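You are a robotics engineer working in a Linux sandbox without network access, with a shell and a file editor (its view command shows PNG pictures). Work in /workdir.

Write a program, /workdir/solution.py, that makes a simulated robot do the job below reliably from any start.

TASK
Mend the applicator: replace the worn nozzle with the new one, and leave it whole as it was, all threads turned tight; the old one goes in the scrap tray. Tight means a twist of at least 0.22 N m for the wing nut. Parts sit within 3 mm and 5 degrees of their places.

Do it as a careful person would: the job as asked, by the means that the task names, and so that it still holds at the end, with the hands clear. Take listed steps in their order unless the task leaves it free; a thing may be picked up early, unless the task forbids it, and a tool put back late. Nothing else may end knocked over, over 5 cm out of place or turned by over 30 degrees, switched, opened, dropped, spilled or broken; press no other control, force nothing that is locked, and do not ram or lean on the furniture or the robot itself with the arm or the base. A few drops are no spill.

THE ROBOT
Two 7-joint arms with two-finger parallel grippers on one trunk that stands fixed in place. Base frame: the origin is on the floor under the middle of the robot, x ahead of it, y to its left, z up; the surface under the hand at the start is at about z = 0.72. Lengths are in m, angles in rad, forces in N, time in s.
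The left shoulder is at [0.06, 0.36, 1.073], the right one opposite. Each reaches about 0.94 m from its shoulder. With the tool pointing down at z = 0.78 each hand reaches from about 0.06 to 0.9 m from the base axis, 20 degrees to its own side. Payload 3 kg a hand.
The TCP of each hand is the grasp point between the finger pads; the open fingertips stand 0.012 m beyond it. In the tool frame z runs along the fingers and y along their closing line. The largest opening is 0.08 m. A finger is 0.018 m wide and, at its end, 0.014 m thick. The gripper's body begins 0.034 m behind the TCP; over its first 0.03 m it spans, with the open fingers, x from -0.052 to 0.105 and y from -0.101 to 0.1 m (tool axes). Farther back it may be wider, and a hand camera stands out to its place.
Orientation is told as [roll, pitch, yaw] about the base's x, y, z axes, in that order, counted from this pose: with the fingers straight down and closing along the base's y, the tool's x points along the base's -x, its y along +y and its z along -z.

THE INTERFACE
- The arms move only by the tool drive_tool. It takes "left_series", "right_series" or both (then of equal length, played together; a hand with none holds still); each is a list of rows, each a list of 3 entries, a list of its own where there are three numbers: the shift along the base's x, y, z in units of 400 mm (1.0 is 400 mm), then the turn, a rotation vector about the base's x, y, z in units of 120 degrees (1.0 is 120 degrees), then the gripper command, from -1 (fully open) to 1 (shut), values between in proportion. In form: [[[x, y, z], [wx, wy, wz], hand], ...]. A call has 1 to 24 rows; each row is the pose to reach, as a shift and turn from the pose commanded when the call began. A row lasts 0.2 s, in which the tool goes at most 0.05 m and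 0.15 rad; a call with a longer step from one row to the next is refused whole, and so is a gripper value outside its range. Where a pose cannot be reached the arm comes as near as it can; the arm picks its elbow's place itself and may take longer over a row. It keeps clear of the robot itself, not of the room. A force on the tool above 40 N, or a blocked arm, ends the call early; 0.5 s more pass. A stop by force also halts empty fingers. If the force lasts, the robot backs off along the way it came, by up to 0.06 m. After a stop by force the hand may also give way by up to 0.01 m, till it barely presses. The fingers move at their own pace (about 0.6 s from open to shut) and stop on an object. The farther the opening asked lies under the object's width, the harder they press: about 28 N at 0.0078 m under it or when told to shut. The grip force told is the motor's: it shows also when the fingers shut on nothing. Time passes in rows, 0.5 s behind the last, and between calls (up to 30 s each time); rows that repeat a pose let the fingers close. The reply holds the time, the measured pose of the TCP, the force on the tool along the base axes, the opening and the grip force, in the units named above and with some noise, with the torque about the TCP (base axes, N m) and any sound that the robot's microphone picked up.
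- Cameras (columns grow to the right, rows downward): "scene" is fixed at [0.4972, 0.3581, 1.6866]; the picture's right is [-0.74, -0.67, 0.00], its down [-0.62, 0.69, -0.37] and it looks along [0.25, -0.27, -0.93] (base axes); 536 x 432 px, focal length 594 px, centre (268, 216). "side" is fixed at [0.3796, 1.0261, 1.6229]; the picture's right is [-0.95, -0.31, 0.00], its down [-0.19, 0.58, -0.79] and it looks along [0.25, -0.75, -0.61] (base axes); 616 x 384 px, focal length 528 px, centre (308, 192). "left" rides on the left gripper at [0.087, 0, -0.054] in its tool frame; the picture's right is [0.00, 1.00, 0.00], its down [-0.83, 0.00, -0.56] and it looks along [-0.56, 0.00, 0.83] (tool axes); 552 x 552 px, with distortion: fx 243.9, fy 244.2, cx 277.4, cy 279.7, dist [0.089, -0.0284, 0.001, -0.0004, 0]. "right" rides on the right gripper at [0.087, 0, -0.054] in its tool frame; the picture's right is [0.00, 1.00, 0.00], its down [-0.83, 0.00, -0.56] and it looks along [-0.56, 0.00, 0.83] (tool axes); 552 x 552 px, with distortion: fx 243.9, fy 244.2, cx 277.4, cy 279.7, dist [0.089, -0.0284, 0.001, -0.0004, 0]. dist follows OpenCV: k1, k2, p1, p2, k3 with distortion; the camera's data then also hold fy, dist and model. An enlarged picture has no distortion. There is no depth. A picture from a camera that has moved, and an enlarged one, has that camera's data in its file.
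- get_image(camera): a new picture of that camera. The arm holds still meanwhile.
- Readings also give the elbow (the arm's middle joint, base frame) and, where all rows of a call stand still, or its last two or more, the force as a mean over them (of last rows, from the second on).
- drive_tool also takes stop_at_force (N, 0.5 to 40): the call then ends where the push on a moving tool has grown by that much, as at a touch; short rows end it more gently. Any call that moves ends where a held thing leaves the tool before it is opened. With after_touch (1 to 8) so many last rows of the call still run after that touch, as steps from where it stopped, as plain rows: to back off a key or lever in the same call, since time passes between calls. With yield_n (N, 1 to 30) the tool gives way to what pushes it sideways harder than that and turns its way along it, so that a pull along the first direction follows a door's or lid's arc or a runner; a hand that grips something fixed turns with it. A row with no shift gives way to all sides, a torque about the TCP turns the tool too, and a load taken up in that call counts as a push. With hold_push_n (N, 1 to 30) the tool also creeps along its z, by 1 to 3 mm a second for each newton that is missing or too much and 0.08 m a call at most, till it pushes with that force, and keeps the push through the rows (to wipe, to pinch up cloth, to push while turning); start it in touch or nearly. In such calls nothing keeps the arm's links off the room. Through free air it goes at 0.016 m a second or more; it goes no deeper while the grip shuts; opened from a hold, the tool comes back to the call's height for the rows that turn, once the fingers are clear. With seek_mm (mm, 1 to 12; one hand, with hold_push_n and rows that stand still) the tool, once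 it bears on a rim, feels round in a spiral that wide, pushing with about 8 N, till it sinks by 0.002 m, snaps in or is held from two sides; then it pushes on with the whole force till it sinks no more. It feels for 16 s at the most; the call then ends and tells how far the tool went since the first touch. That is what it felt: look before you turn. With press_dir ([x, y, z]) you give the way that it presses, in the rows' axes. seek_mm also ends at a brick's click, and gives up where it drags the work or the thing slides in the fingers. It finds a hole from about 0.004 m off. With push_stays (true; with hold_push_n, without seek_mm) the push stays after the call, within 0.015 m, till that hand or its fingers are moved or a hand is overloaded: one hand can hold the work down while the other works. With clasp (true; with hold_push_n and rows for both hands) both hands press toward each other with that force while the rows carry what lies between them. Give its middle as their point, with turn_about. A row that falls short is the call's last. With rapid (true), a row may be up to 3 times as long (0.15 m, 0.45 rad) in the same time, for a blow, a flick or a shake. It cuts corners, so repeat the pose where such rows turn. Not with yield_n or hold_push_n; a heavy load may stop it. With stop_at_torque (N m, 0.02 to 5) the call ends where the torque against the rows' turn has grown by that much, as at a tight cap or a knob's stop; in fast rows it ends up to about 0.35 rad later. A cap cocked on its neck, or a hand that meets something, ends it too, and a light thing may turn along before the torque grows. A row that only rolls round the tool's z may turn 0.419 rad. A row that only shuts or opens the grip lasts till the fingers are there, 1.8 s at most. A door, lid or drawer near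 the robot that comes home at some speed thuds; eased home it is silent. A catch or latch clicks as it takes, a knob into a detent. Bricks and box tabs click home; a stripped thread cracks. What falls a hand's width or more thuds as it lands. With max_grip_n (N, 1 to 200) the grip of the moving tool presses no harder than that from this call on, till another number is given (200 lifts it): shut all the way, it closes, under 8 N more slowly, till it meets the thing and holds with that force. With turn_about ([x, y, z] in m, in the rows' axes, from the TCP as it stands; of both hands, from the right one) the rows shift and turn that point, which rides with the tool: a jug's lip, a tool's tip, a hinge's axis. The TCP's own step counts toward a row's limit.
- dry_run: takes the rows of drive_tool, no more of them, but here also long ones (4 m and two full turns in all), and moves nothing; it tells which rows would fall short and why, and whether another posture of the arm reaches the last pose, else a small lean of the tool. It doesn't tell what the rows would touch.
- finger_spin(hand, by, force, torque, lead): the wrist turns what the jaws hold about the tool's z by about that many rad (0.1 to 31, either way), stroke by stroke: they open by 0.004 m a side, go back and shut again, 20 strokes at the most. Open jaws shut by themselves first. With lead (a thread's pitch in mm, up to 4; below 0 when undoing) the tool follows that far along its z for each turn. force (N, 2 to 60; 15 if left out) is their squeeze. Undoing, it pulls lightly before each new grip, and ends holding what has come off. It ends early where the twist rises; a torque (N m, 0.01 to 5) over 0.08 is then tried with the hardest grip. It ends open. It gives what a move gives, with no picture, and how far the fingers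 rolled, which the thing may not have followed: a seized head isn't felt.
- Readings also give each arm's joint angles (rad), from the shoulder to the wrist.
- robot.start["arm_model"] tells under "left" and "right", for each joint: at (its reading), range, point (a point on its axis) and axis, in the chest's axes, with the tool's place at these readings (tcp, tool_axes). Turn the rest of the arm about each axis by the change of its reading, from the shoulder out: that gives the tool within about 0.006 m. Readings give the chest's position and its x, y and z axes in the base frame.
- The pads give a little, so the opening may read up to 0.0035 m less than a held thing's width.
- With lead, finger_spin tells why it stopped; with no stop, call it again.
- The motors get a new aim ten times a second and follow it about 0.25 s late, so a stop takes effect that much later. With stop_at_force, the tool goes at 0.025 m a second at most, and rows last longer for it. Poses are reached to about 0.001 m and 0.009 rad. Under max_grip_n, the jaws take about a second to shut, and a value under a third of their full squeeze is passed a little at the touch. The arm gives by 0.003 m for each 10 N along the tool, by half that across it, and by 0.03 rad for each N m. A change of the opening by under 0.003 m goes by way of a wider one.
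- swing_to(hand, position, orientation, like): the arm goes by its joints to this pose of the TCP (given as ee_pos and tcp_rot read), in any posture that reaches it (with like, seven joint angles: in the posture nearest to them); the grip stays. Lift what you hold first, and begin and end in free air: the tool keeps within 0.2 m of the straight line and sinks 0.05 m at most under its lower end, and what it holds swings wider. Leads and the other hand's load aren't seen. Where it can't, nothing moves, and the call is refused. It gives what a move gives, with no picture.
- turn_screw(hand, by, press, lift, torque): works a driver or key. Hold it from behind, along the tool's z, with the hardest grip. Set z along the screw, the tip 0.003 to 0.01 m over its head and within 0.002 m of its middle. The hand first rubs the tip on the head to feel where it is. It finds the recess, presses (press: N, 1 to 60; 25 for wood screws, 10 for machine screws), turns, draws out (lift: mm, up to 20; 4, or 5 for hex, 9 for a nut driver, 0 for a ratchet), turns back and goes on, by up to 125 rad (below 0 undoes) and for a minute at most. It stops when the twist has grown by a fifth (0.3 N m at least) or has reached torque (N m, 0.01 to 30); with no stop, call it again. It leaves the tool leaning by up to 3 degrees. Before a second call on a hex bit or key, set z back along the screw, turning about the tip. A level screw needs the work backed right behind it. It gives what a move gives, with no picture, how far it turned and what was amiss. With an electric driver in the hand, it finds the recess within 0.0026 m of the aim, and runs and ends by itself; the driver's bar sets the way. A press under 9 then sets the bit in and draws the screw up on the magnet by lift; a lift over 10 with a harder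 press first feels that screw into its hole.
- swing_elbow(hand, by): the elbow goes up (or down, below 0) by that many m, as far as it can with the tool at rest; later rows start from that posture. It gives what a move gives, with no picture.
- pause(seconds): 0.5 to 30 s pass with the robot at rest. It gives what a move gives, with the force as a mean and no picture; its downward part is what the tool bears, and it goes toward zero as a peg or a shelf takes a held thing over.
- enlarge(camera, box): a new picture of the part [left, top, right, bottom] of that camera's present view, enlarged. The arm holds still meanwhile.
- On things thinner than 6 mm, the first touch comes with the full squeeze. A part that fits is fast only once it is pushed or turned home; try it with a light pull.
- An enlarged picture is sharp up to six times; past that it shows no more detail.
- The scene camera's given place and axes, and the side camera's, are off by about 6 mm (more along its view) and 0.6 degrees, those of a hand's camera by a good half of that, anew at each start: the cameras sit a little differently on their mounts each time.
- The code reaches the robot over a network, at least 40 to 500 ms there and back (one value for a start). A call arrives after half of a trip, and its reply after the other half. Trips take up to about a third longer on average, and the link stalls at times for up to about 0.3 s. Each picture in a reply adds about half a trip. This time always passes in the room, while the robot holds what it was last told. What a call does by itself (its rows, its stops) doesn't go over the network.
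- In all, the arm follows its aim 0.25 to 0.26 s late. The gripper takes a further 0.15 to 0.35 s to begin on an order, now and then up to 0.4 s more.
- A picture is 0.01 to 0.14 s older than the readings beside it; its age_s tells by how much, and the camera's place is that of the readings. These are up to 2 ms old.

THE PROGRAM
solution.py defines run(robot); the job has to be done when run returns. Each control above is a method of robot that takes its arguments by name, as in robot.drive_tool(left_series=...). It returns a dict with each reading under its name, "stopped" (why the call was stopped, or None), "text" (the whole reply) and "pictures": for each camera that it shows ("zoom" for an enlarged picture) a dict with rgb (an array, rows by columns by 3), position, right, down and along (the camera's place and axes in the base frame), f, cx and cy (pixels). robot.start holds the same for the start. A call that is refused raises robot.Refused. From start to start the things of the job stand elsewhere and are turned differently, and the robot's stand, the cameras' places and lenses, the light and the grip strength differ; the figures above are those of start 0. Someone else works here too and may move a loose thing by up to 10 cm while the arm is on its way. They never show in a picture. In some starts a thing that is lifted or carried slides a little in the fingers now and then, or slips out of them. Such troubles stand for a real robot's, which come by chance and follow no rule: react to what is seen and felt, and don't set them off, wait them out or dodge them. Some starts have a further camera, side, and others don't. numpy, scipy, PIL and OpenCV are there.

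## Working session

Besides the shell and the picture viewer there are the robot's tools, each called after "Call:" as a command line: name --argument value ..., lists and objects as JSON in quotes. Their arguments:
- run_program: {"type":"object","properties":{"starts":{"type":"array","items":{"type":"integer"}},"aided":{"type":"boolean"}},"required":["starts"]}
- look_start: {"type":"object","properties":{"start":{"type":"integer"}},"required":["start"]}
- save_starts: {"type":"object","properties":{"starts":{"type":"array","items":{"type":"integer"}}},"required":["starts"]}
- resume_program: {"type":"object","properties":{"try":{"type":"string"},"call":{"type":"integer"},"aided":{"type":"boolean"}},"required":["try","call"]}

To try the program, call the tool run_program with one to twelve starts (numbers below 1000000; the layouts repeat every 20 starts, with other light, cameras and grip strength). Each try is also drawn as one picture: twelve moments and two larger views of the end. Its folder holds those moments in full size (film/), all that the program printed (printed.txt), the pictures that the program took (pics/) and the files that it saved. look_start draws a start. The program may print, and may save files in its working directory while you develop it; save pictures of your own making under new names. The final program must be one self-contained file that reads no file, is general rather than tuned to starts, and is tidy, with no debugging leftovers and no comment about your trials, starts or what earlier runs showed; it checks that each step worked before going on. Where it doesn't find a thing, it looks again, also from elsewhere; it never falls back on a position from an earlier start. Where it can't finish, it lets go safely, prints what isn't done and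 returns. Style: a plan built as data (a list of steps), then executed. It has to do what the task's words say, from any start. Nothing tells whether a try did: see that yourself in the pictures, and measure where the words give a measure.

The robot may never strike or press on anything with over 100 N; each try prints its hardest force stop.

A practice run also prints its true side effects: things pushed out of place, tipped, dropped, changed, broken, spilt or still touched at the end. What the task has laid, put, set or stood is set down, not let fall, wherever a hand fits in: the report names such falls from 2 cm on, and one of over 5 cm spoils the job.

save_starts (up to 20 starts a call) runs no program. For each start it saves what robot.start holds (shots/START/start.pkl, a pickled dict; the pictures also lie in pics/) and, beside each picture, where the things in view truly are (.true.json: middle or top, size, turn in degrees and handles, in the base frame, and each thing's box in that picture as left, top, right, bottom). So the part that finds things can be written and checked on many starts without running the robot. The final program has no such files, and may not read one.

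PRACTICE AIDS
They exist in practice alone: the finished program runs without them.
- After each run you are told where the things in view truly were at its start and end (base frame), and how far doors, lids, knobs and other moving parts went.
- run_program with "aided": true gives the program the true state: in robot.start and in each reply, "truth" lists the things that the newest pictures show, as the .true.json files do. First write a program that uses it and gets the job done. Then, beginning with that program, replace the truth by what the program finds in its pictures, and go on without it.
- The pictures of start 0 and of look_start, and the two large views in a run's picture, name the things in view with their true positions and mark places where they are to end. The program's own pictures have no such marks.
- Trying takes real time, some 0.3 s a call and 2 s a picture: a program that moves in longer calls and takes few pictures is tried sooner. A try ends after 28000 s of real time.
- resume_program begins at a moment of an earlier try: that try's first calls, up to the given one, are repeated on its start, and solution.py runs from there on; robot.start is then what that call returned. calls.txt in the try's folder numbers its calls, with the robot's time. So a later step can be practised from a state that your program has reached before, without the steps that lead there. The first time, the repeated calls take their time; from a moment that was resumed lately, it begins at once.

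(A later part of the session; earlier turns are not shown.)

```bash
cd /workdir && cat src/c_bench.py
```

```text
# ---------------------------------------------------------------- the height map

def surface_points(xs, ys, z, spacing=0.008):
    """Points spread over a level rectangle."""
    return box(*[np.linspace(low, high, 2 + int((high - low) / spacing)) for low, high in (xs, ys)], (z,))


HAND_BODY = np.vstack([surface_points((-0.032, 0.032), (-0.102, 0.102), 0.034),
                       surface_points((-0.064, 0.040), (-0.025, 0.025), 0.038),
                       surface_points((-0.080, 0.052), (-0.025, 0.025), 0.044),
                       surface_points((-0.096, -0.080), (-0.025, 0.025), 0.049),
                       surface_points((-0.108, 0.055), (-0.030, 0.030), 0.064, 0.02),
                       turned((0.10, 0.06), (0.15, 0.06), (0.20, 0.07))])
WRIST = np.vstack([turned((-0.06, 0.035), (-0.025, 0.065))[::2], -0.07 * UP])


def hand_points(opening, width):
    """Points on the hand's underside, in its own frame, with the room that the fingertips need to close to a width."""
    gap = opening / 2
    finger = np.vstack([surface_points((-0.009, 0.009), (width / 2, gap + 0.014), -0.012),
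                        surface_points((-0.010, 0.010), (gap, gap + 0.020), 0.009),
                        surface_points((-0.011, 0.011), (gap, gap + 0.026), 0.022)])
    return np.vstack([HAND_BODY, finger, finger * [1, -1, 1]])


class Grip(NamedTuple):
    frame: np.ndarray   # the hand's pose in the part's frame
    width: float        # of the part between the pads
    opening: float      # of the fingers on their way down
    extra: float        # a cost for being askew, end to end, off the middle or shallow


def grips_at(kind, hands, plays=(0.017,)):
    """The Grips for these hand poses in a part's frame, the fingers being wider than the part by one of the plays."""
    for hand in hands:
        x, y, z = carry(inv(hand), kind.points).T
        pinched, passed = y[(np.abs(x) < 0.009) & (z > -0.0105)], y[(np.abs(x) < 0.014) & (z > -0.014)]
        if len(pinched) < 8 or z.max() > 0.032:
            continue
        middle = (pinched.min() + pinched.max()) / 2
        line = np.abs(hand[:3, 1])
        skew = np.arccos(min(line.max() if kind.period == PI else max(line[2], np.hypot(*line[:2])), 1))
        extra = 4 * skew + 3 * line[2] + 25 * abs(hand[0, 3]) + 100 * max(0.006 - z.max(), 0)
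        for play in plays:
            opening = 2 * np.abs(passed - middle).max() + play
            if opening < 0.086:
                narrow = 150 * (0.017 - play)
                yield Grip(hand @ pose((0, middle, 0)), np.ptp(pinched), min(opening, 0.08), extra + narrow)


def usual_grips(kind):
    """The ways to hold an upright part so that its pose in the hand is well known."""
    return list(grips_at(kind, [pose(UP * kind.grip_height, spin, pitch)
                                for spin in kind.spins for pitch in kind.grip_pitches]))


def makeshift_grips(kind, frame, ways=16):
    """Grips on a part in any pose, the fingers closing on its tilt axis or on level lines turned from that."""
    x, y, _ = tilt_axis(frame)
    hands = [pose(carry(frame, (shift, 0, kind.grip_height)) + UP * lift, np.arctan2(-x, y) + yaw, pitch)
             for shift, lift in kind.grip_shifts for yaw in np.arange(ways) * 2 * PI / ways
             for pitch in np.radians([-34, -24, -12, 0, 12, 24, 35, 44, 52])]
    points = hand_points(0.0, 0.0)
    lacks = [max(kind.bottom(frame) + 0.002 - carry(hand, points)[:, 2].min(), 0) for hand in hands]
    hands = [inv(frame) @ shifted(hand, UP * lack) for hand, lack in zip(hands, lacks)]
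    return list(grips_at(kind, hands, (0.017, 0.007)))


def presses(kind, frame):
    """Ways to set the shut fingertips on top of a part, as Grips."""
    points = carry(frame, kind.points)
    top = points[points[:, 2] > points[:, 2].max() - 0.003].mean(0)
    return [Grip(inv(frame) @ pose(top, yaw, pitch) @ pose((-0.006 * np.sign(pitch), aside, 0.012)), 0.0, 0.0,
                 abs(pitch) + 80 * abs(aside))
            for yaw in np.arange(16) * PI / 8 for pitch in np.radians([-24, -6, 0, 6, 24, 44])
            for aside in (-0.009, 0.0, 0.009)]


def wood_mask(view):
    """The pixels that surely show the bench top."""
    other = cv2.medianBlur((~COLOURS['wood'](*view.tones, view.steel)).astype(np.uint8), 3) | view.blind
    return widened(~widened(other, 5), 4)


class Bench:
    """Where the bench is bare, and how tall the things on it are at most."""
    CELL = 0.005
    CORNER = np.array([0.35, -0.50])
    CELLS = (150, 260)
    WALL, SLOPE = 0.04, 1.8     # above a wall of this height, a broad thing rises at this slope at most

    def __init__(self, views, level, solids):
        """Carve away the space through which the bench top shows; leave out the known solids."""
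        self.level = level
        self.spots = self.CORNER + self.CELL * np.moveaxis(np.indices(self.CELLS), 0, 2)
        wood = [wood_mask(view) for view in views]
        tall, footing = np.zeros(self.CELLS), None
        for height in np.arange(0.002, 0.2, 0.008):
            asked = (tall > height - 0.004) | (height < self.WALL)
            points = np.column_stack([self.spots[asked], np.full(asked.sum(), level + height)])
            asked[asked] = ~np.any([view.at(mask, points) for view, mask in zip(views, wood)], axis=0)
            tall[asked] = height + 0.008
            footing = asked if footing is None else footing
        pieces, _ = ndimage.label(ndimage.binary_opening(~footing, iterations=2))
        top = pieces == 1 + np.argmax(np.bincount(pieces.ravel())[1:])
        specks, _ = ndimage.label(footing)
        footing &= np.bincount(specks.ravel())[specks] > 8
        known = widened(self.painted(np.zeros(self.CELLS), solids) > 0, 3)
        inward = self.CELL * ndimage.distance_transform_edt(ndimage.binary_closing(footing & ~known, iterations=2))
        broad = self.CELL * ndimage.distance_transform_edt(inward < 0.06) < 0.09
        slim = np.interp(ndimage.maximum_filter(inward, 9), [0.008, 0.015], [self.WALL, 0.11])
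        tall = np.minimum(tall, np.where(broad, self.WALL + self.SLOPE * inward, slim))
        tall = np.where(known | ~widened(footing, 4), 0, tall)
        self.off = ~np.maximum.accumulate(top, axis=0)
        self.ground = level + np.where(self.off, 0.02, tall)

    def painted(self, heights, solids):
        """A height map with these (shape, frame) pairs standing on it."""
        for shape, frame in solids:
            for piece in shape:
                points = carry(frame, piece)
                cells = np.round((points[:, 1::-1] - self.CORNER[::-1]) / self.CELL * 16).astype(np.int32)
                cover = cv2.fillConvexPoly(np.zeros(self.CELLS, np.uint8), cv2.convexHull(cells), 1, shift=4)
                heights = np.where(cover, np.maximum(heights, points[:, 2].max()), heights)
        return heights

    def padded(self, solids, pad):
        """The heights with the solids, and everything wider by pad."""
        size = 2 * round(pad / self.CELL) + 1
        return cv2.dilate(self.painted(self.ground, solids), cv2.getStructuringElement(cv2.MORPH_ELLIPSE, (size, size)))

    def lookup(self, grid, points):
        cells = np.clip(np.round((points[..., :2] - self.CORNER) / self.CELL).astype(int), 0, np.array(self.CELLS) - 1)
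        return grid[cells[..., 0], cells[..., 1]]

    def room(self, heights, frames, points, wrists):
        """For each frame, the least height above the map of its points and of the wrist that goes with it."""
        placed = np.concatenate([points @ frames[:, :3, :3].transpose(0, 2, 1) + frames[:, None, :3, 3],
                                 WRIST + wrists[:, None]], axis=1)
        return (placed[..., 2] - self.lookup(heights, placed)).min(1)
```

```bash
cd /workdir && cat src/d_arm.py && sed -n 1,260p src/e_job.py
```

```text
# ---------------------------------------------------------------- an arm

class Aim(NamedTuple):
    """A pose of the hand with its opening. The yaw is not wrapped: the wrist cannot go right round."""
    x: float
    y: float
    z: float
    yaw: float = 0.0
    pitch: float = 0.0
    roll: float = 0.0
    opening: float = 0.08

    @property
    def frame(self):
        return pose(self[:3], self.yaw, self.pitch, self.roll)

    def but(self, **changes):
        return self._replace(**changes)

    def raised(self, by):
        return self._replace(z=self.z + by)


class Arm:
    """Moves one hand to absolute aims and keeps track of the pose last commanded."""
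    ROWS = 24
    SHORT = 'the hand fell short of its aim'
    GIVE = np.array([0.00015, 0.00015, 0.0003])     # m for each N
    WRIST_MIDDLE, WRIST_PLAY = -0.785, 2.5          # the hand's yaw, counted from the arm's bearing
    UPPER_ARM, FOREARM, REACH = 0.3265, 0.3925, 0.94

    def __init__(self, robot, side):
        self.robot, self.side = robot, side
        start = robot.start
        self.shoulder = np.add(start['chest position'], start['arm_model'][side]['point'][1])
        self.aim, self.home = Aim(0, 0, 0), Aim(*(self.shoulder + (0.45, -0.05, -0.05)))
        self.read(start)
        self.aim, self.first_joints = self.at, self.joints

    def read(self, reply):
        def reading(name):
            return reply[f'{self.side}_{name}']
        roll, pitch, yaw = reading('tcp_rot')
        yaw = self.aim.yaw + wrap(yaw - self.aim.yaw)
        self.at = Aim(*reading('ee_pos'), yaw, pitch, roll, reading('grip_width'))
        self.joints = np.array(reading('joint angles'))
        self.force = np.array(reading('wrist_force'))
        self.twist = reading('wrist_torque')[2]
        self.stopped = reply['stopped']
        self.emptied = 'left the tool' in (self.stopped or '')

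    def bearing(self, at):
        """The direction of a place from the shoulder."""
        return np.arctan2(at[..., 1] - self.shoulder[1], at[..., 0] - self.shoulder[0])

    def aim_for(self, frame, opening):
        roll, pitch, yaw = Rotation.from_matrix(frame[:3, :3]).as_euler('xyz')
        middle = self.bearing(frame[:3, 3]) + self.WRIST_MIDDLE
        return Aim(*frame[:3, 3], middle + wrap(yaw - middle), pitch, roll, opening)

    def wrists(self, frames):
        """Where the wrist is for each of these hand poses: behind the hand, and aside toward the shoulder."""
        axes = frames[:, :3, 2]
        behind = frames[:, :3, 3] + 0.207 * axes
        aside = np.cross(axes, np.cross(self.shoulder - behind, axes))
        return behind + 0.088 * aside / (np.linalg.norm(aside, axis=1, keepdims=True) + 1e-9)

    def spare_reach(self, frames):
        """How much nearer than its full stretch the arm holds each of these hand poses."""
        return self.UPPER_ARM + self.FOREARM - np.linalg.norm(self.wrists(frames) - self.shoulder, axis=1)

    def wrist_bend(self, frames):
        """By how much the hand points farther back than the forearm does, the elbow being up."""
        span = self.wrists(frames) - self.shoulder
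        length, out = np.linalg.norm(span, axis=1), np.linalg.norm(span[:, :2], axis=1)
        cosine = (length ** 2 + self.FOREARM ** 2 - self.UPPER_ARM ** 2) / (2 * self.FOREARM * length)
        dip = np.arctan2(-span[:, 2], out) + np.arccos(np.clip(cosine, -1, 1)) + 0.212
        return PI / 2 + np.arctan2((frames[:, :2, 2] * span[:, :2]).sum(1) / out, frames[:, 2, 2]) - dip

    def within_reach(self, aim):
        """The aim, drawn toward the shoulder if the arm would have to stretch for it."""
        short = max(0.014 - self.spare_reach(aim.frame[None])[0], 0)
        bearing = self.bearing(np.array(aim[:3]))
        return aim.but(x=aim.x - short * np.cos(bearing), y=aim.y - short * np.sin(bearing))

    def strain(self, frames):
        """How awkward these hand poses are for the arm; from about 10 on they are out of its range."""
        spare = self.spare_reach(frames)
        yaw = np.arctan2(-frames[:, 0, 1], frames[:, 1, 1]) - self.bearing(frames[:, :3, 3])
        return (np.interp(spare, [-0.1, 0.004, 0.010, 0.030], [100, 10, 0.5, 0])
                + 20 * (np.abs(wrap(yaw - self.WRIST_MIDDLE)) > self.WRIST_PLAY) + 0.05 * np.abs(wrap(yaw))
                + np.interp(np.arccos(np.clip(frames[:, 2, 2], -1, 1)), [0, 1.1, 1.25, PI], [0, 1.1, 20, 100])
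                + np.interp(self.wrist_bend(frames), [-0.46, -0.42, -0.25], [20, 1, 0]) + 20 * np.abs(frames[:, 2, 1]))

    def move(self, *aims, step=0.04, turn=0.14, hold=0, **guards):
        """Go straight from aim to aim. Returns whether one of the given guards ended the move."""
        path = [np.array(self.aim)]
        for aim in aims:
            start, change = path[-1], np.array(aim) - path[-1]
            count = max(np.linalg.norm(change[:3]) / step, np.abs(change[3:6]).sum() / turn, 1)
            path += [start + change * share for share in np.linspace(0, 1, int(np.ceil(count)) + 1)[1:]]
        path = path[1:] + [path[-1]] * hold
        for rows in np.array_split(np.array(path), np.ceil(len(path) / self.ROWS)):
            self.drive([Aim(*row) for row in rows], guards)
            if self.stopped == self.SHORT:
                raise OutOfReach(self.SHORT)
            if self.emptied or self.stopped and not guards:
                raise Trouble(f'a move was stopped ({self.stopped})')
            if self.stopped:
                return True
        return False

    def drive(self, aims, guards):
        """One call of drive_tool."""
        origin, spin, rows = self.aim, np.zeros(3), []
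        for aim in aims:
            turn = Rotation.from_matrix(aim.frame[:3, :3] @ origin.frame[:3, :3].T).as_rotvec()
            other_way = turn * (1 - 2 * PI / max(np.linalg.norm(turn), 1e-9))
            spin = min(turn, other_way, key=lambda way: np.linalg.norm(way - spin))
            rows.append([(np.subtract(aim[:3], origin[:3]) / 0.4).tolist(), (spin / np.radians(120)).tolist(),
                         float(np.clip(1 - aim.opening / 0.04, -1, 1))])
        self.aim = aims[-1]
        try:
            self.read(self.robot.drive_tool(**{f'{self.side}_series': rows}, **guards))
        except self.robot.Refused as reason:
            self.aim = origin
            raise Trouble(f'a move was refused ({reason})')
        aim, felt = np.array(self.aim), np.array(self.at.but(opening=self.aim.opening))
        felt[:3] -= self.GIVE * self.force
        if 'hold_push_n' in guards:
            aim[:3] = felt[:3]
        elif self.stopped and 'the measured one' in self.stopped:
            aim = np.array(self.at.but(opening=self.aim.opening))
        elif self.stopped:
            aim = np.where(np.abs(aim - felt) > 0.0015, felt, aim)
        elif np.linalg.norm(felt[:3] - aim[:3]) > 0.006 or np.abs(felt - aim)[3:6].max() > 0.15:
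            aim, self.stopped = felt, self.SHORT
        elif np.linalg.norm(self.force) < 3 and abs(self.twist) < 0.15:
            aim += 0.25 * (felt - aim)
        self.aim = Aim(*aim)

    @property
    def wound_up(self):
        """Whether the joints that turn the upper arm have drifted toward their ends."""
        return np.abs(self.joints - self.first_joints)[[0, 2]].max() > 2.0

    def unwind(self, aim):
        """Swing to an aim in free air, in a posture like the first."""
        try:
            reply = self.robot.swing_to(hand=self.side, position=list(aim[:3]), like=self.first_joints.tolist(),
                                        orientation=[aim.roll, aim.pitch, aim.yaw])
        except self.robot.Refused as reason:
            raise Trouble(f'a swing was refused ({reason})')
        self.aim = aim
        self.read(reply)
        self.aim = self.at.but(opening=aim.opening)

    def set_opening(self, opening):
        self.move(self.aim.but(opening=opening))

    def lower(self, z, step=0.002):
        """Go down to z, or till something is touched. Returns whether it was."""
        return self.move(self.aim.but(z=z), step=step, stop_at_force=4)


# ---------------------------------------------------------------- looking

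SURE = 0.75         # least agreement of outline and colour for a part to count as seen
SURE_ALL_ROUND = 0.69   # the same, for close views from all sides


class Watcher:
    """What the left hand knows of the bench, how it gets about and how it looks for things."""

    def __init__(self, robot):
        self.robot = robot
        self.arm = Arm(robot, 'left')
        self.mount = inv(self.arm.at.frame) @ camera_frame(robot.start['pictures']['left'])
        self.correction = np.eye(4)
        self.wood = self.applicator = self.bench = None
        self.parts = {}
        self.seats = {}                 # where the applicator's parts belong
        self.held = self.grip = None    # the part in the hand, and the hand's pose in its frame
        self.width = 0.0                # the opening at which it was gripped
        self.firm = False               # whether its pose in the hand is well known
        self.bumps = []                 # hand poses that met something unforeseen or were out of reach

    # What is where.

    @property
    def level(self):
        return self.applicator[2, 3] - PLATE_SEAT

    def solids(self, without=None):
        """The applicator and the parts that lie about, as (shape, frame) pairs."""
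        return [(BODY + STUDS, self.applicator)] + [
            (part.kind.shape, part.frame) for part in self.parts.values()
            if part.frame is not None and not part.lost and part not in (without, self.held)]

    def obstacles(self, without=None):
        """The solids, with the tray open at the top."""
        return [(TRAY_WALLS if shape is TRAY else shape, frame) for shape, frame in self.solids(without)]

    def in_the_way(self, part):
        """Whatever may hide a part."""
        held = [] if self.held in (None, part) else [(self.held.kind.shape, self.held.frame)]
        return self.obstacles(without=part) + held

    def review_hold(self):
        """Bring the held part's pose up to date. Returns what has gone wrong with it, if anything."""
        part, opening = self.held, self.arm.at.opening
        if not part:
            return None
        part.frame = self.arm.at.frame @ inv(self.grip)
        if self.arm.emptied or opening < (0.63 * self.width if self.firm else 0.003):
            self.held, part.lost = None, True
            return f'the {part.name} slipped out of the fingers'
        if self.firm and opening < self.width - 0.003:
            part.frame = shifted(part.frame, -0.02 * UP)
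            self.grip, self.firm = inv(part.frame) @ self.arm.at.frame, False
            return f'the {part.name} has slid far down in the fingers'
        return None

    def check_hold(self):
        if mishap := self.review_hold():
            raise Trouble(mishap)

    # Getting about.

    def room_under(self, aims, pad):
        """For each aim, how far the hand and its load could sink before they meet something."""
        opening = self.arm.at.opening if self.held else max(aim.opening for aim in aims)
        points = hand_points(opening, opening)
        if self.held:
            points = np.vstack([points, carry(inv(self.grip), self.held.kind.points)])
        frames = np.array([aim.frame for aim in aims])
        return self.bench.room(self.bench.padded(self.obstacles(), pad), frames, points, self.arm.wrists(frames))

    def travel(self, goal):
        """Go to an aim, just high enough to clear everything; where the map shows no room, by feel."""
        if self.arm.wound_up:
            self.rise(0.3)
            self.arm.unwind(self.arm.home.but(opening=self.arm.aim.opening))
        start = self.arm.aim
        change = np.subtract(goal, start)
        count = int(max(np.linalg.norm(change[:2]) / 0.035, np.abs(change[3:6]).sum() / 0.13)) + 1
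        line = [self.arm.within_reach(Aim(*(start + change * share))) for share in np.arange(1, count) / count]
        line = [start, *(aim.but(z=min(start.z, goal.z)) if self.held else aim for aim in line), goal]
        if np.linalg.norm(change[:2]) > 0.006 or np.abs(change[3:6]).sum() > 0.1:
            margin = 0.012 if not self.held else 0.018 if self.firm else 0.035
            need = np.array([aim.z for aim in line]) + np.maximum(margin - self.room_under(line, 0.02), 0)
            need = ndimage.maximum_filter1d(need, 3)
            need = np.minimum(np.maximum.accumulate(need), np.maximum.accumulate(need[::-1])[::-1])
            line = [aim.but(z=z) for aim, z in zip(line, need)]
            line.insert(1, line[0])
        lack = max(0.002 - self.room_under([goal], 0.005)[0], 0)
        line[-1] = goal.but(z=max(line[-1].z, goal.z + lack))
        try:
            for leg in (line[:1], line[1:], [goal.raised(lack)]) if self.held else (line + [goal.raised(lack)],):
                self.arm.move(*leg, step=0.018 if self.held else 0.045, hold=1)
                self.check_hold()
        except Trouble:
            if self.arm.stopped and not self.arm.emptied:
                self.bumps.append(goal.frame)
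            raise
        if lack:
            self.descend(goal)

    def descend(self, goal):
        """Lower the hand to an aim, feeling for anything in its way."""
        touched = self.arm.move(goal, step=0.005, stop_at_force=5)
        self.check_hold()
        if touched and self.arm.at.z > goal.z + 0.003:
            self.bumps.append(goal.frame)
            raise Trouble('the hand met something on its way down')

    # Seeing.

    def look(self):
        picture = self.robot.get_image(camera='left')['pictures']['left']
        if self.wood is None:
            self.wood = bench_colour(picture)
        view = View(picture, self.mount, self.correction, self.arm.at.opening, self.wood)
        if self.applicator is not None:
            self.mark_known(view)
        return view

    def mark_known(self, view):
        """Note where the applicator's steel shows in a view, and what could be taken for a dark part."""
        plate = self.parts['clamp plate']
        floor = self.bench.lookup(self.bench.off, view.hits(self.level)) if self.bench else np.zeros(view.size)
        view.steel = view.draw(BODY + STUDS, self.applicator, grow=2)
        if not plate.lost and plate.frame[2, 3] > self.applicator[2, 3] - 0.01:
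            view.steel &= ~view.draw(PLATE, plate.frame)
        for colour, other in (('black', 'grey'), ('grey', 'black')):
            view.lookalikes[colour] = widened(floor, 2)
            for part in self.parts.values():
                if part.kind.colour == other and not part.lost:
                    view.lookalikes[colour] |= view.draw(part.kind.shape, part.frame, grow=2)

    def views_round(self, xy, height):
        """Pictures of a place from four sides, from this height above the bench or as low as there is room."""
        arm, views = self.arm, []
        yaws = arm.bearing(xy) + np.array([-2.8, -1.35, 0.1, 1.55])
        for yaw in yaws if arm.aim.yaw < yaws.mean() else yaws[::-1]:
            x, y = xy - 0.3 * (height - 0.07) * np.array([np.cos(yaw), np.sin(yaw)])
            aim = arm.within_reach(Aim(x, y, self.level + height, yaw, opening=0.0 if self.held else 0.08))
            with suppress(OutOfReach):
                self.travel(arm.within_reach(aim.raised(max(0.018 - self.room_under([aim], 0.02)[0], 0))))
            views.append(self.look())
        return views

    def confirm(self, part, views, axes=LEVEL):
        """Whether the part shows about where it is thought to be; if so, its pose is renewed."""
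        frame = fit(part.kind, part.frame, views, axes)
        seen = agreement(part.kind, frame, views, self.in_the_way(part)) > SURE
        if seen:
            part.frame = frame
        return seen

    def sightings(self, part, views, centres, fallen):
        """(agreement, pose) pairs for a part near these centres, best first; none off the bench or on its twin."""
        kind, found = part.kind, []
        for centre in centres:
            nearest = sorted(views, key=lambda view: view.distance(centre))[:5 if fallen else 8]
            found += locate(kind, nearest, self.in_the_way(part), self.level, centre, fallen)
        twins = [kind.centre(frame) for shape, frame in self.solids(without=part) if shape is kind.shape]
        return best_first((score, frame) for score, frame in found
                          if all(np.linalg.norm(kind.centre(frame) - twin) > 0.015 for twin in twins)
                          and not (self.bench and self.bench.lookup(self.bench.off, kind.centre(frame))))

    def likely_places(self, part, views):
        """Where these views show a part's colour in what should be empty space: on the bare bench, then on things."""
        bench, heights, size = self.bench, SPACE[..., 2], np.ptp(part.kind.corners[:, 1:], axis=0).max()
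        spaces = [between(heights, self.level, self.level + size)]
        if part.frame is not None:
            ground = np.where(bench.ground > self.level + 0.03, bench.ground, self.level)
            ground = bench.painted(ground, self.obstacles(without=part))
            ceiling = ndimage.maximum_filter(ground, 9) + size
            spaces[0] &= bench.lookup(bench.ground < self.level + 0.005, SPACE)
            spaces.append(between(heights, bench.lookup(ground, SPACE), bench.lookup(ceiling, SPACE))
                          & ~bench.lookup(widened(bench.off, 1), SPACE))
        for empty in spaces:
            near = np.linalg.norm(SPACE - self.arm.shoulder, axis=3) < self.arm.REACH
            yield from clumps(part.kind, views, self.in_the_way(part), empty & near)

    def examine(self, part, frame):
        """Whether a part shows from close by about at this pose, however it lies there; if so, its pose is renewed."""
        kind, centre = part.kind, part.kind.centre(frame)
        views = self.views_round(centre[:2], carry(frame, kind.corners)[:, 2].max() - self.level + 0.05)
        found = self.sightings(part, views, [centre], kind is not SCRAP_TRAY)
        part.lost = not found or found[0][0] < SURE_ALL_ROUND
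        if not part.lost:
            part.frame = found[0][1] if part.frame is None else kind.like(found[0][1], part.frame)
        return not part.lost

    def search(self, part):
        """Find a part: first round the place where it was, then all over the bench."""
        kind = part.kind
        x, y = self.applicator[:2, 3]
        places = [(x - 0.08, y), (x - 0.1, y - 0.2), (x - 0.1, y + 0.22), (x + 0.08, y - 0.08), (x, y - 0.36)]
        if part.frame is not None:
            places.insert(0, kind.centre(part.frame)[:2])
        seat = [kind.centre(self.seats[part.name]) + 0.004 * UP] if part.name in self.seats else []
        part.lost, views, tried = True, [], []

        def untried(centre):
            return all(np.linalg.norm(centre - other) > 0.015 for other in tried)

        while places and len(tried) < 12:
            self.rise(0.19)
            views += self.views_round(np.array(places.pop(0)), 0.19)
            hunches = []
            for centre in filter(untried, [*self.likely_places(part, views), *seat]):
                hunches += self.sightings(part, views, [centre], kind is not SCRAP_TRAY)[:1]
                if hunches and hunches[-1][0] > SURE:
                    break
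            for score, frame in best_first(hunches)[:2]:
                if score > 0.5 and untried(kind.centre(frame)):
                    tried.append(kind.centre(frame))
                    self.rise(0.19)
                    if self.examine(part, frame):
                        return
                    if score > SURE:    # it has been moved since these views were taken
                        views, places = [], [tried[-1][:2], *places]
                        break
        raise Trouble(f'the {part.name} is nowhere to be seen')

    def rise(self, height):
        """Go straight up, if the hand is not that high above the bench."""
        aim = self.arm.aim
        if aim.z < self.level + height - 0.02:
            self.arm.move(self.arm.within_reach(aim.but(z=self.level + height)), step=0.018 if self.held else 0.04)
            self.check_hold()


# ---------------------------------------------------------------- fetching and putting

HOVER = 0.055       # the hand looks at a part from this far above its grip
CRAMPED = 7.0       # the cost from which the map shows no room for the hand
HOPELESS = 20.0     # the cost from which a grip is not even tried by feel
OUT = 100.0
TOPPLE = 0.65       # a part that is let go at this tilt from lying on its side falls on its side


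class Move(NamedTuple):
    cost: float
    crowding: float     # the share of the cost that is due to the hand's pose as it grips
    grip: Grip
    place: np.ndarray


class Worker(Watcher):
    """Chooses grips and places, and moves parts with them. Places are (pose, extra cost) pairs."""

    def __init__(self, robot):
        super().__init__(robot)
        self.reserved = {}      # for a part, the (shape, frame) of the room that is kept free for it

    # Choosing.

    def kept_free(self, part):
        return [room for other, room in self.reserved.items() if other is not part]
```

```bash
cd /workdir && sed -n 260,520p src/e_job.py
```

```text
        return [room for other, room in self.reserved.items() if other is not part]

    def cost_function(self, part, kept_free=()):
        """A function that tells how bad a grip is at each of a part's poses, for lack of room or of reach."""
        obstacles = [*self.obstacles(without=part), *kept_free]
        maps = [(self.bench.padded(obstacles, pad), weight) for pad, weight in ((0.0, 8), (0.005, 2), (0.015, 0.8))]

        def crowding(frames, points, maps):
            wrists = self.arm.wrists(frames)
            return sum(weight * np.interp(self.bench.room(heights, frames, points, wrists),
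                                          [-0.05, -0.004, 0.002], [2, 1, 0]) for heights, weight in maps)

        def cost(poses, grip, extra=0.0, limit=OUT):
            """The costs with the extra ones; OUT for all but the likeliest few under the limit."""
            frames = poses @ grip.frame
            strain, points = self.arm.strain(frames), hand_points(grip.opening, grip.width)
            known = extra + np.where(strain < 10, strain, OUT)
            for bump in self.bumps:
                off = np.abs(frames - bump)
                known += CRAMPED * ((off[:, :3, :3] < 0.35).all((1, 2)) & (off[:, :2, 3] < 0.02).all(1))
            few = np.flatnonzero(known < limit)
            rough = known[few] + crowding(frames[few], points[::7], maps[:1])
            few = few[np.argsort(rough)[:min(np.sum(rough < limit), 300)]]
            total = np.full(len(frames), OUT)
            total[few] = known[few] + crowding(frames[few], points, maps)
            return total
        return cost

    def best_move(self, part, grips, places, held=False):
        """The Move that serves best for gripping a part and taking it to one of the places."""
        cost, cost_there = self.cost_function(part), self.cost_function(part, self.kept_free(part))
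        frames, extra = map(np.array, zip(*places))
        here = [0.0 if held else cost(part.frame[None], grip)[0] for grip in grips]
        best = Move(np.inf, np.inf, None, None)
        for crowding, grip in sorted(zip(here, grips), key=lambda pair: pair[0] + pair[1].extra):
            first = crowding + grip.extra
            if first + extra.min() >= best.cost:
                break
            totals = first + cost_there(frames, grip, extra, min(best.cost - first, OUT))
            if totals.min() < best.cost:
                best = Move(totals.min(), crowding, grip, frames[totals.argmin()])
        return best

    def choose_place(self, places):
        """The best of the places for the held part."""
        grip = Grip(self.grip, self.width, min(self.arm.at.opening + 0.017, 0.08), 0.0)
        return self.best_move(self.held, [grip], places, held=True).place

    def free_places(self, part, tilt=0.0, spacing=2):
        """Bare spots where a part can be put out of the way, leaning by tilt."""
        bench, kind = self.bench, part.kind
        solids = self.solids(without=part) + self.kept_free(part)
        room = bench.CELL * ndimage.distance_transform_edt(bench.painted(bench.ground, solids) < bench.level + 0.005)
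        to_edge = bench.CELL * ndimage.distance_transform_edt(~bench.off)
        to_others = bench.CELL * ndimage.distance_transform_edt(bench.off | (bench.ground < bench.level + 0.012))
        spots = bench.spots[::spacing, ::spacing].reshape(-1, 2)
        frames = np.array([shifted(np.eye(4), (*xy, bench.level)) for xy in spots[bench.lookup(room, spots) > 0.02]])
        frames = frames[self.arm.spare_reach(frames) > 0.012]
        frames = np.concatenate([frames @ pose(yaw=yaw) for yaw in np.arange(-PI, PI, PI / 4)])
        lying = kind.resting(tilted(part.frame, tilt), np.zeros(2), 0.0)
        lying = pose(yaw=-np.arctan2(*(tilt_axis(lying) if tilt else lying[:3, 0])[1::-1])) @ lying
        corners = carry(lying, kind.corners)
        outline = surface_points(*zip(corners.min(0)[:2], corners.max(0)[:2]), 0, 0.02)
        placed = outline @ frames[:, :3, :3].transpose(0, 2, 1) + frames[:, None, :3, 3]
        spots = frames[:, :2, 3]
        cluttered = (bench.lookup(room, np.linspace(part.frame[:2, 3], spots, 12)) < 0.02).mean(0)
        extra = (np.interp(bench.lookup(room, placed).min(1), [0.005, 0.015, 0.035], [20, 1.5, 0])
                 + np.interp(bench.lookup(to_edge, placed).min(1), [0.015, 0.035, 0.07, 0.12], [20, 2.5, 0.6, 0])
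                 + np.interp(bench.lookup(to_others, spots), [0.03, 0.11], [4, 0])
                 + np.interp(self.arm.spare_reach(frames), [0.012, 0.07], [1.5, 0])
                 + (6 + 12 * cluttered) * np.linalg.norm(spots - part.frame[:2, 3], axis=1))
        for other in self.parts.values():
            if other is not part and other.kind in (SCRAP_TRAY, NEW_NOZZLE):
                extra += np.interp(np.linalg.norm(spots - other.frame[:2, 3], axis=1), [0.05, 0.11], [2, 0])
        return [(frames[i] @ lying, extra[i]) for i in np.argsort(extra)[:1500]]

    def with_onward(self, part, places, goals):
        """These like places, with the cost of gripping the part once it has settled there and going on to a goal."""
        cost, kind = self.cost_function(part), part.kind
        (frames, extra), (ends, end_extra) = map(np.array, zip(*places)), map(np.array, zip(*goals))
        settled = frames @ inv(frames[0]) @ kind.settled(frames[0], self.level)
        grips = usual_grips(kind) if lean(settled[0]) < 0.1 else makeshift_grips(kind, settled[0], 2)
        grips = grips[::1 + len(grips) // 80]
        onward = np.array([grip.extra + min(cost(ends, grip, end_extra).min(), end_extra.min() + HOPELESS)
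                           for grip in grips])
        totals = [cost(settled, grips[i], extra) + onward[i] for i in np.argsort(onward)[:20]]
        return zip(frames, np.min(totals, axis=0))

    def better_places(self, part, goals):
        """Places in the open for a part that lies or is held badly, with the cost of the moves that are left."""
        kind, places, least = part.kind, [], min(extra for _, extra in goals)
        for share in (0.0, 0.5, 1.0):
            standing = self.with_onward(part, self.free_places(part, share * kind.rights_from, 4), goals)
            places += [(frame, extra - least + share) for frame, extra in standing]
        for rest in kind.rests[1:]:
            if rest < lean(part.frame) + 0.4:
                tilt = rest + TOPPLE * (lean(part.frame) > rest + 2 * TOPPLE)
                lying = self.with_onward(part, self.free_places(part, tilt, 4), places)
                places += [(shifted(frame, 0.008 * UP), extra + 3) for frame, extra in lying]
        return [(frame, extra + 5 * sum(apart(frame, other) < 0.025 and abs(lean(frame) - lean(other)) < 0.6
                                        for other in part.awkward)) for frame, extra in places]

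    def drag_places(self, part):
        """Places to which a part can slide, with the cost of gripping it there."""
        bench, cost, points = self.bench, self.cost_function(part), carry(part.frame, part.kind.points)
        ways = turned((0, 0.03), (0, 0.055))[::2]
        frames = np.array([shifted(part.frame, way) for way in ways])
        swept = points + np.linspace(0, ways, 6)[:, :, None]
        blocked = (bench.lookup(bench.padded(self.obstacles(without=part), 0.0), swept) > swept[..., 2]).mean(2)
        extra = 40 * (blocked - blocked[0]).max(0) + 20 * bench.lookup(widened(bench.off, 6), frames[:, :3, 3])
        return list(zip(frames, extra + np.min([np.full(len(frames), HOPELESS)] + [
            cost(frames, grip, grip.extra) for grip in makeshift_grips(part.kind, part.frame)[::5]], axis=0)))

    # Doing.

    def take(self, part, places, look=True):
        """Get a part into a firm grip in which it can go to one of the places, rearranging it first if need be."""
        for _ in range(12):
            if self.held and self.firm:
                return
            if self.held:
                self.set_down(self.choose_place(self.better_places(part, places)))
            elif part.lost:
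                self.search(part)
                look = False
            else:
                self.reach_for(part, places, look)
                look = True
        raise Trouble(f'the {part.name} cannot be got into a firm grip')

    def choose_move(self, part, places):
        """A Move for a part, and whether its grip is one of the usual ones that lead straight to the places."""
        usual = self.best_move(part, usual_grips(part.kind) if lean(part.frame) < 0.1 else [], places)
        if usual.cost - min(extra for _, extra in places) < CRAMPED:
            return usual, True
        part.awkward.append(part.frame)
        makeshift = self.best_move(part, makeshift_grips(part.kind, part.frame), self.better_places(part, places))
        return (usual, True) if usual.cost < makeshift.cost + 1 else (makeshift, False)

    def drag_clear(self, part):
        """Press the shut fingers on a part and draw it into the open. Returns whether there was room to try."""
        arm, move = self.arm, self.best_move(part, presses(part.kind, part.frame), self.drag_places(part))
        if move.crowding > CRAMPED:
            return False
        start, end = (arm.aim_for(frame @ move.grip.frame, 0.0) for frame in (part.frame, move.place))
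        self.bumps.append(start.frame)
        self.travel(start.raised(0.012))
        part.lost = True
        if arm.lower(start.z - 0.006):
            arm.move(end.but(z=arm.aim.z), step=0.004, hold_push_n=3, press_dir=[0, 0, -1], stop_at_force=10)
            part.frame = move.place
        self.back_off()
        return True

    def reach_for(self, part, places, look):
        """Go to a part and, unless a look shows that it is not as expected, grip and lift it."""
        planned = part.frame
        (_, crowding, grip, _), usual = self.choose_move(part, places)
        if crowding > CRAMPED and self.drag_clear(part):
            return
        if crowding > HOPELESS:
            part.lost = True
            raise Trouble(f'the {part.name} lies where the hand cannot get at it')
        self.travel(self.arm.aim_for(planned @ grip.frame, grip.opening).raised(HOVER))
        if look:
            part.lost = not self.confirm(part, [self.look()])
        if part.lost or apart(planned, part.frame) > 0.006:
            return
        if part.kind.period < PI and usual:
            part.frame = shifted(planned, part.frame[:3, 3] - planned[:3, 3])
        goal = self.arm.aim_for(part.frame @ grip.frame, grip.opening)
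        self.arm.move(goal.raised(HOVER))
        part.lost = True
        self.descend(goal)
        self.arm.set_opening(0.0)
        width = self.arm.at.opening
        if abs(width - grip.width) > 0.005 if usual else width < 0.6 * grip.width:
            self.bumps += [] if usual else [goal.frame]
            raise Trouble(f'the fingers did not close on the {part.name} as they should')
        part.frame, part.lost = shifted(self.arm.at.frame @ inv(grip.frame), UP * (goal.z - self.arm.at.z)), False
        if usual and part.kind.slips:
            part.frame = seen_in_hand(part.kind, part.frame, self.look(), ALONG_PADS)
        self.hold(part, inv(part.frame) @ self.arm.at.frame, usual)
        self.lift(0.03)

    def hold(self, part, grip, firm):
        self.held, self.grip, self.width, self.firm = part, grip, self.arm.at.opening, firm
        self.check_hold()

    def lift(self, height):
        """Draw the held part straight up; if it is caught or does not stay in the grip, let it down again."""
        start, part = self.arm.aim, self.held
        caught = self.arm.move(start.raised(height), step=0.005, hold=4, stop_at_force=12)
        mishap = self.review_hold()
        if caught or mishap:
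            if self.arm.at.opening > 0.003:
                self.arm.lower(start.z)
            self.release()
            part.lost = True
            self.bumps += [] if mishap else [start.frame]
            raise Trouble(mishap or f'the {part.name} does not come up')

    def check_grip(self):
        """See whether the held part has slid between the pads, and to where."""
        part = self.held
        if self.firm and part.kind.slips:
            view = self.look()
            part.frame = seen_in_hand(part.kind, view.hand @ inv(self.grip), view, part.kind.slips)
            self.grip = inv(part.frame) @ view.hand

    def aim_to_put(self, frame):
        return self.arm.aim_for(frame @ self.grip, 0.0)

    def release(self):
        self.held = None
        self.arm.set_opening(min(self.arm.at.opening + 0.017, 0.08))

    def back_off(self):
        self.arm.move(self.arm.aim.raised(HOVER), step=0.02, hold=1)

    def set_down(self, place):
        """Put the held part down at this pose, let go and look at it."""
        part, slack = self.held, 0.012 if self.firm else 0.022
        self.travel(self.aim_to_put(place).raised(slack + 0.013))
        self.check_grip()
        goal = self.aim_to_put(place @ pose(yaw=self.firm * (self.arm.aim.yaw - self.aim_to_put(place).yaw)))
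        self.arm.move(goal.raised(slack + 0.004))
        touched = self.arm.lower(goal.z - slack if self.firm else self.level)
        self.check_hold()
        if not touched or self.arm.at.z > goal.z + slack + 0.001:
            self.bumps.append(goal.frame)
            raise Trouble(f'the {part.name} found no footing where it was to stand')
        self.release()
        self.reserved.pop(part, None)
        part.frame = part.kind.settled(part.frame, part.kind.bottom(place))
        self.back_off()
        if not (self.firm and self.confirm(part, [self.look()])) and not self.examine(part, part.frame):
            self.search(part)

    def push_home(self, seat, entry, slack):
        """Lower the held part on to its seat, which it enters this much higher, and let go."""
        part = self.held
        for _ in range(3):
            self.travel(self.aim_to_put(seat).raised(entry + 0.010))
            self.check_grip()
            goal = self.aim_to_put(seat)
            self.arm.move(goal.raised(entry + 0.005), hold=1)
            self.arm.lower(goal.z - 0.004)
            self.check_hold()
            if part.frame[2, 3] > seat[2, 3] + slack:
                self.arm.move(self.arm.aim, hold=2, hold_push_n=6, seek_mm=5, press_dir=[0, 0, -1])
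                self.check_hold()
            if abs(part.frame[2, 3] - seat[2, 3]) < slack and apart(part.frame, seat) < 0.006:
                self.release()
                return
            self.lift(goal.z + entry + 0.010 - self.arm.aim.z)
        self.firm = False
        raise Trouble(f'the {part.name} does not go into its place')
```

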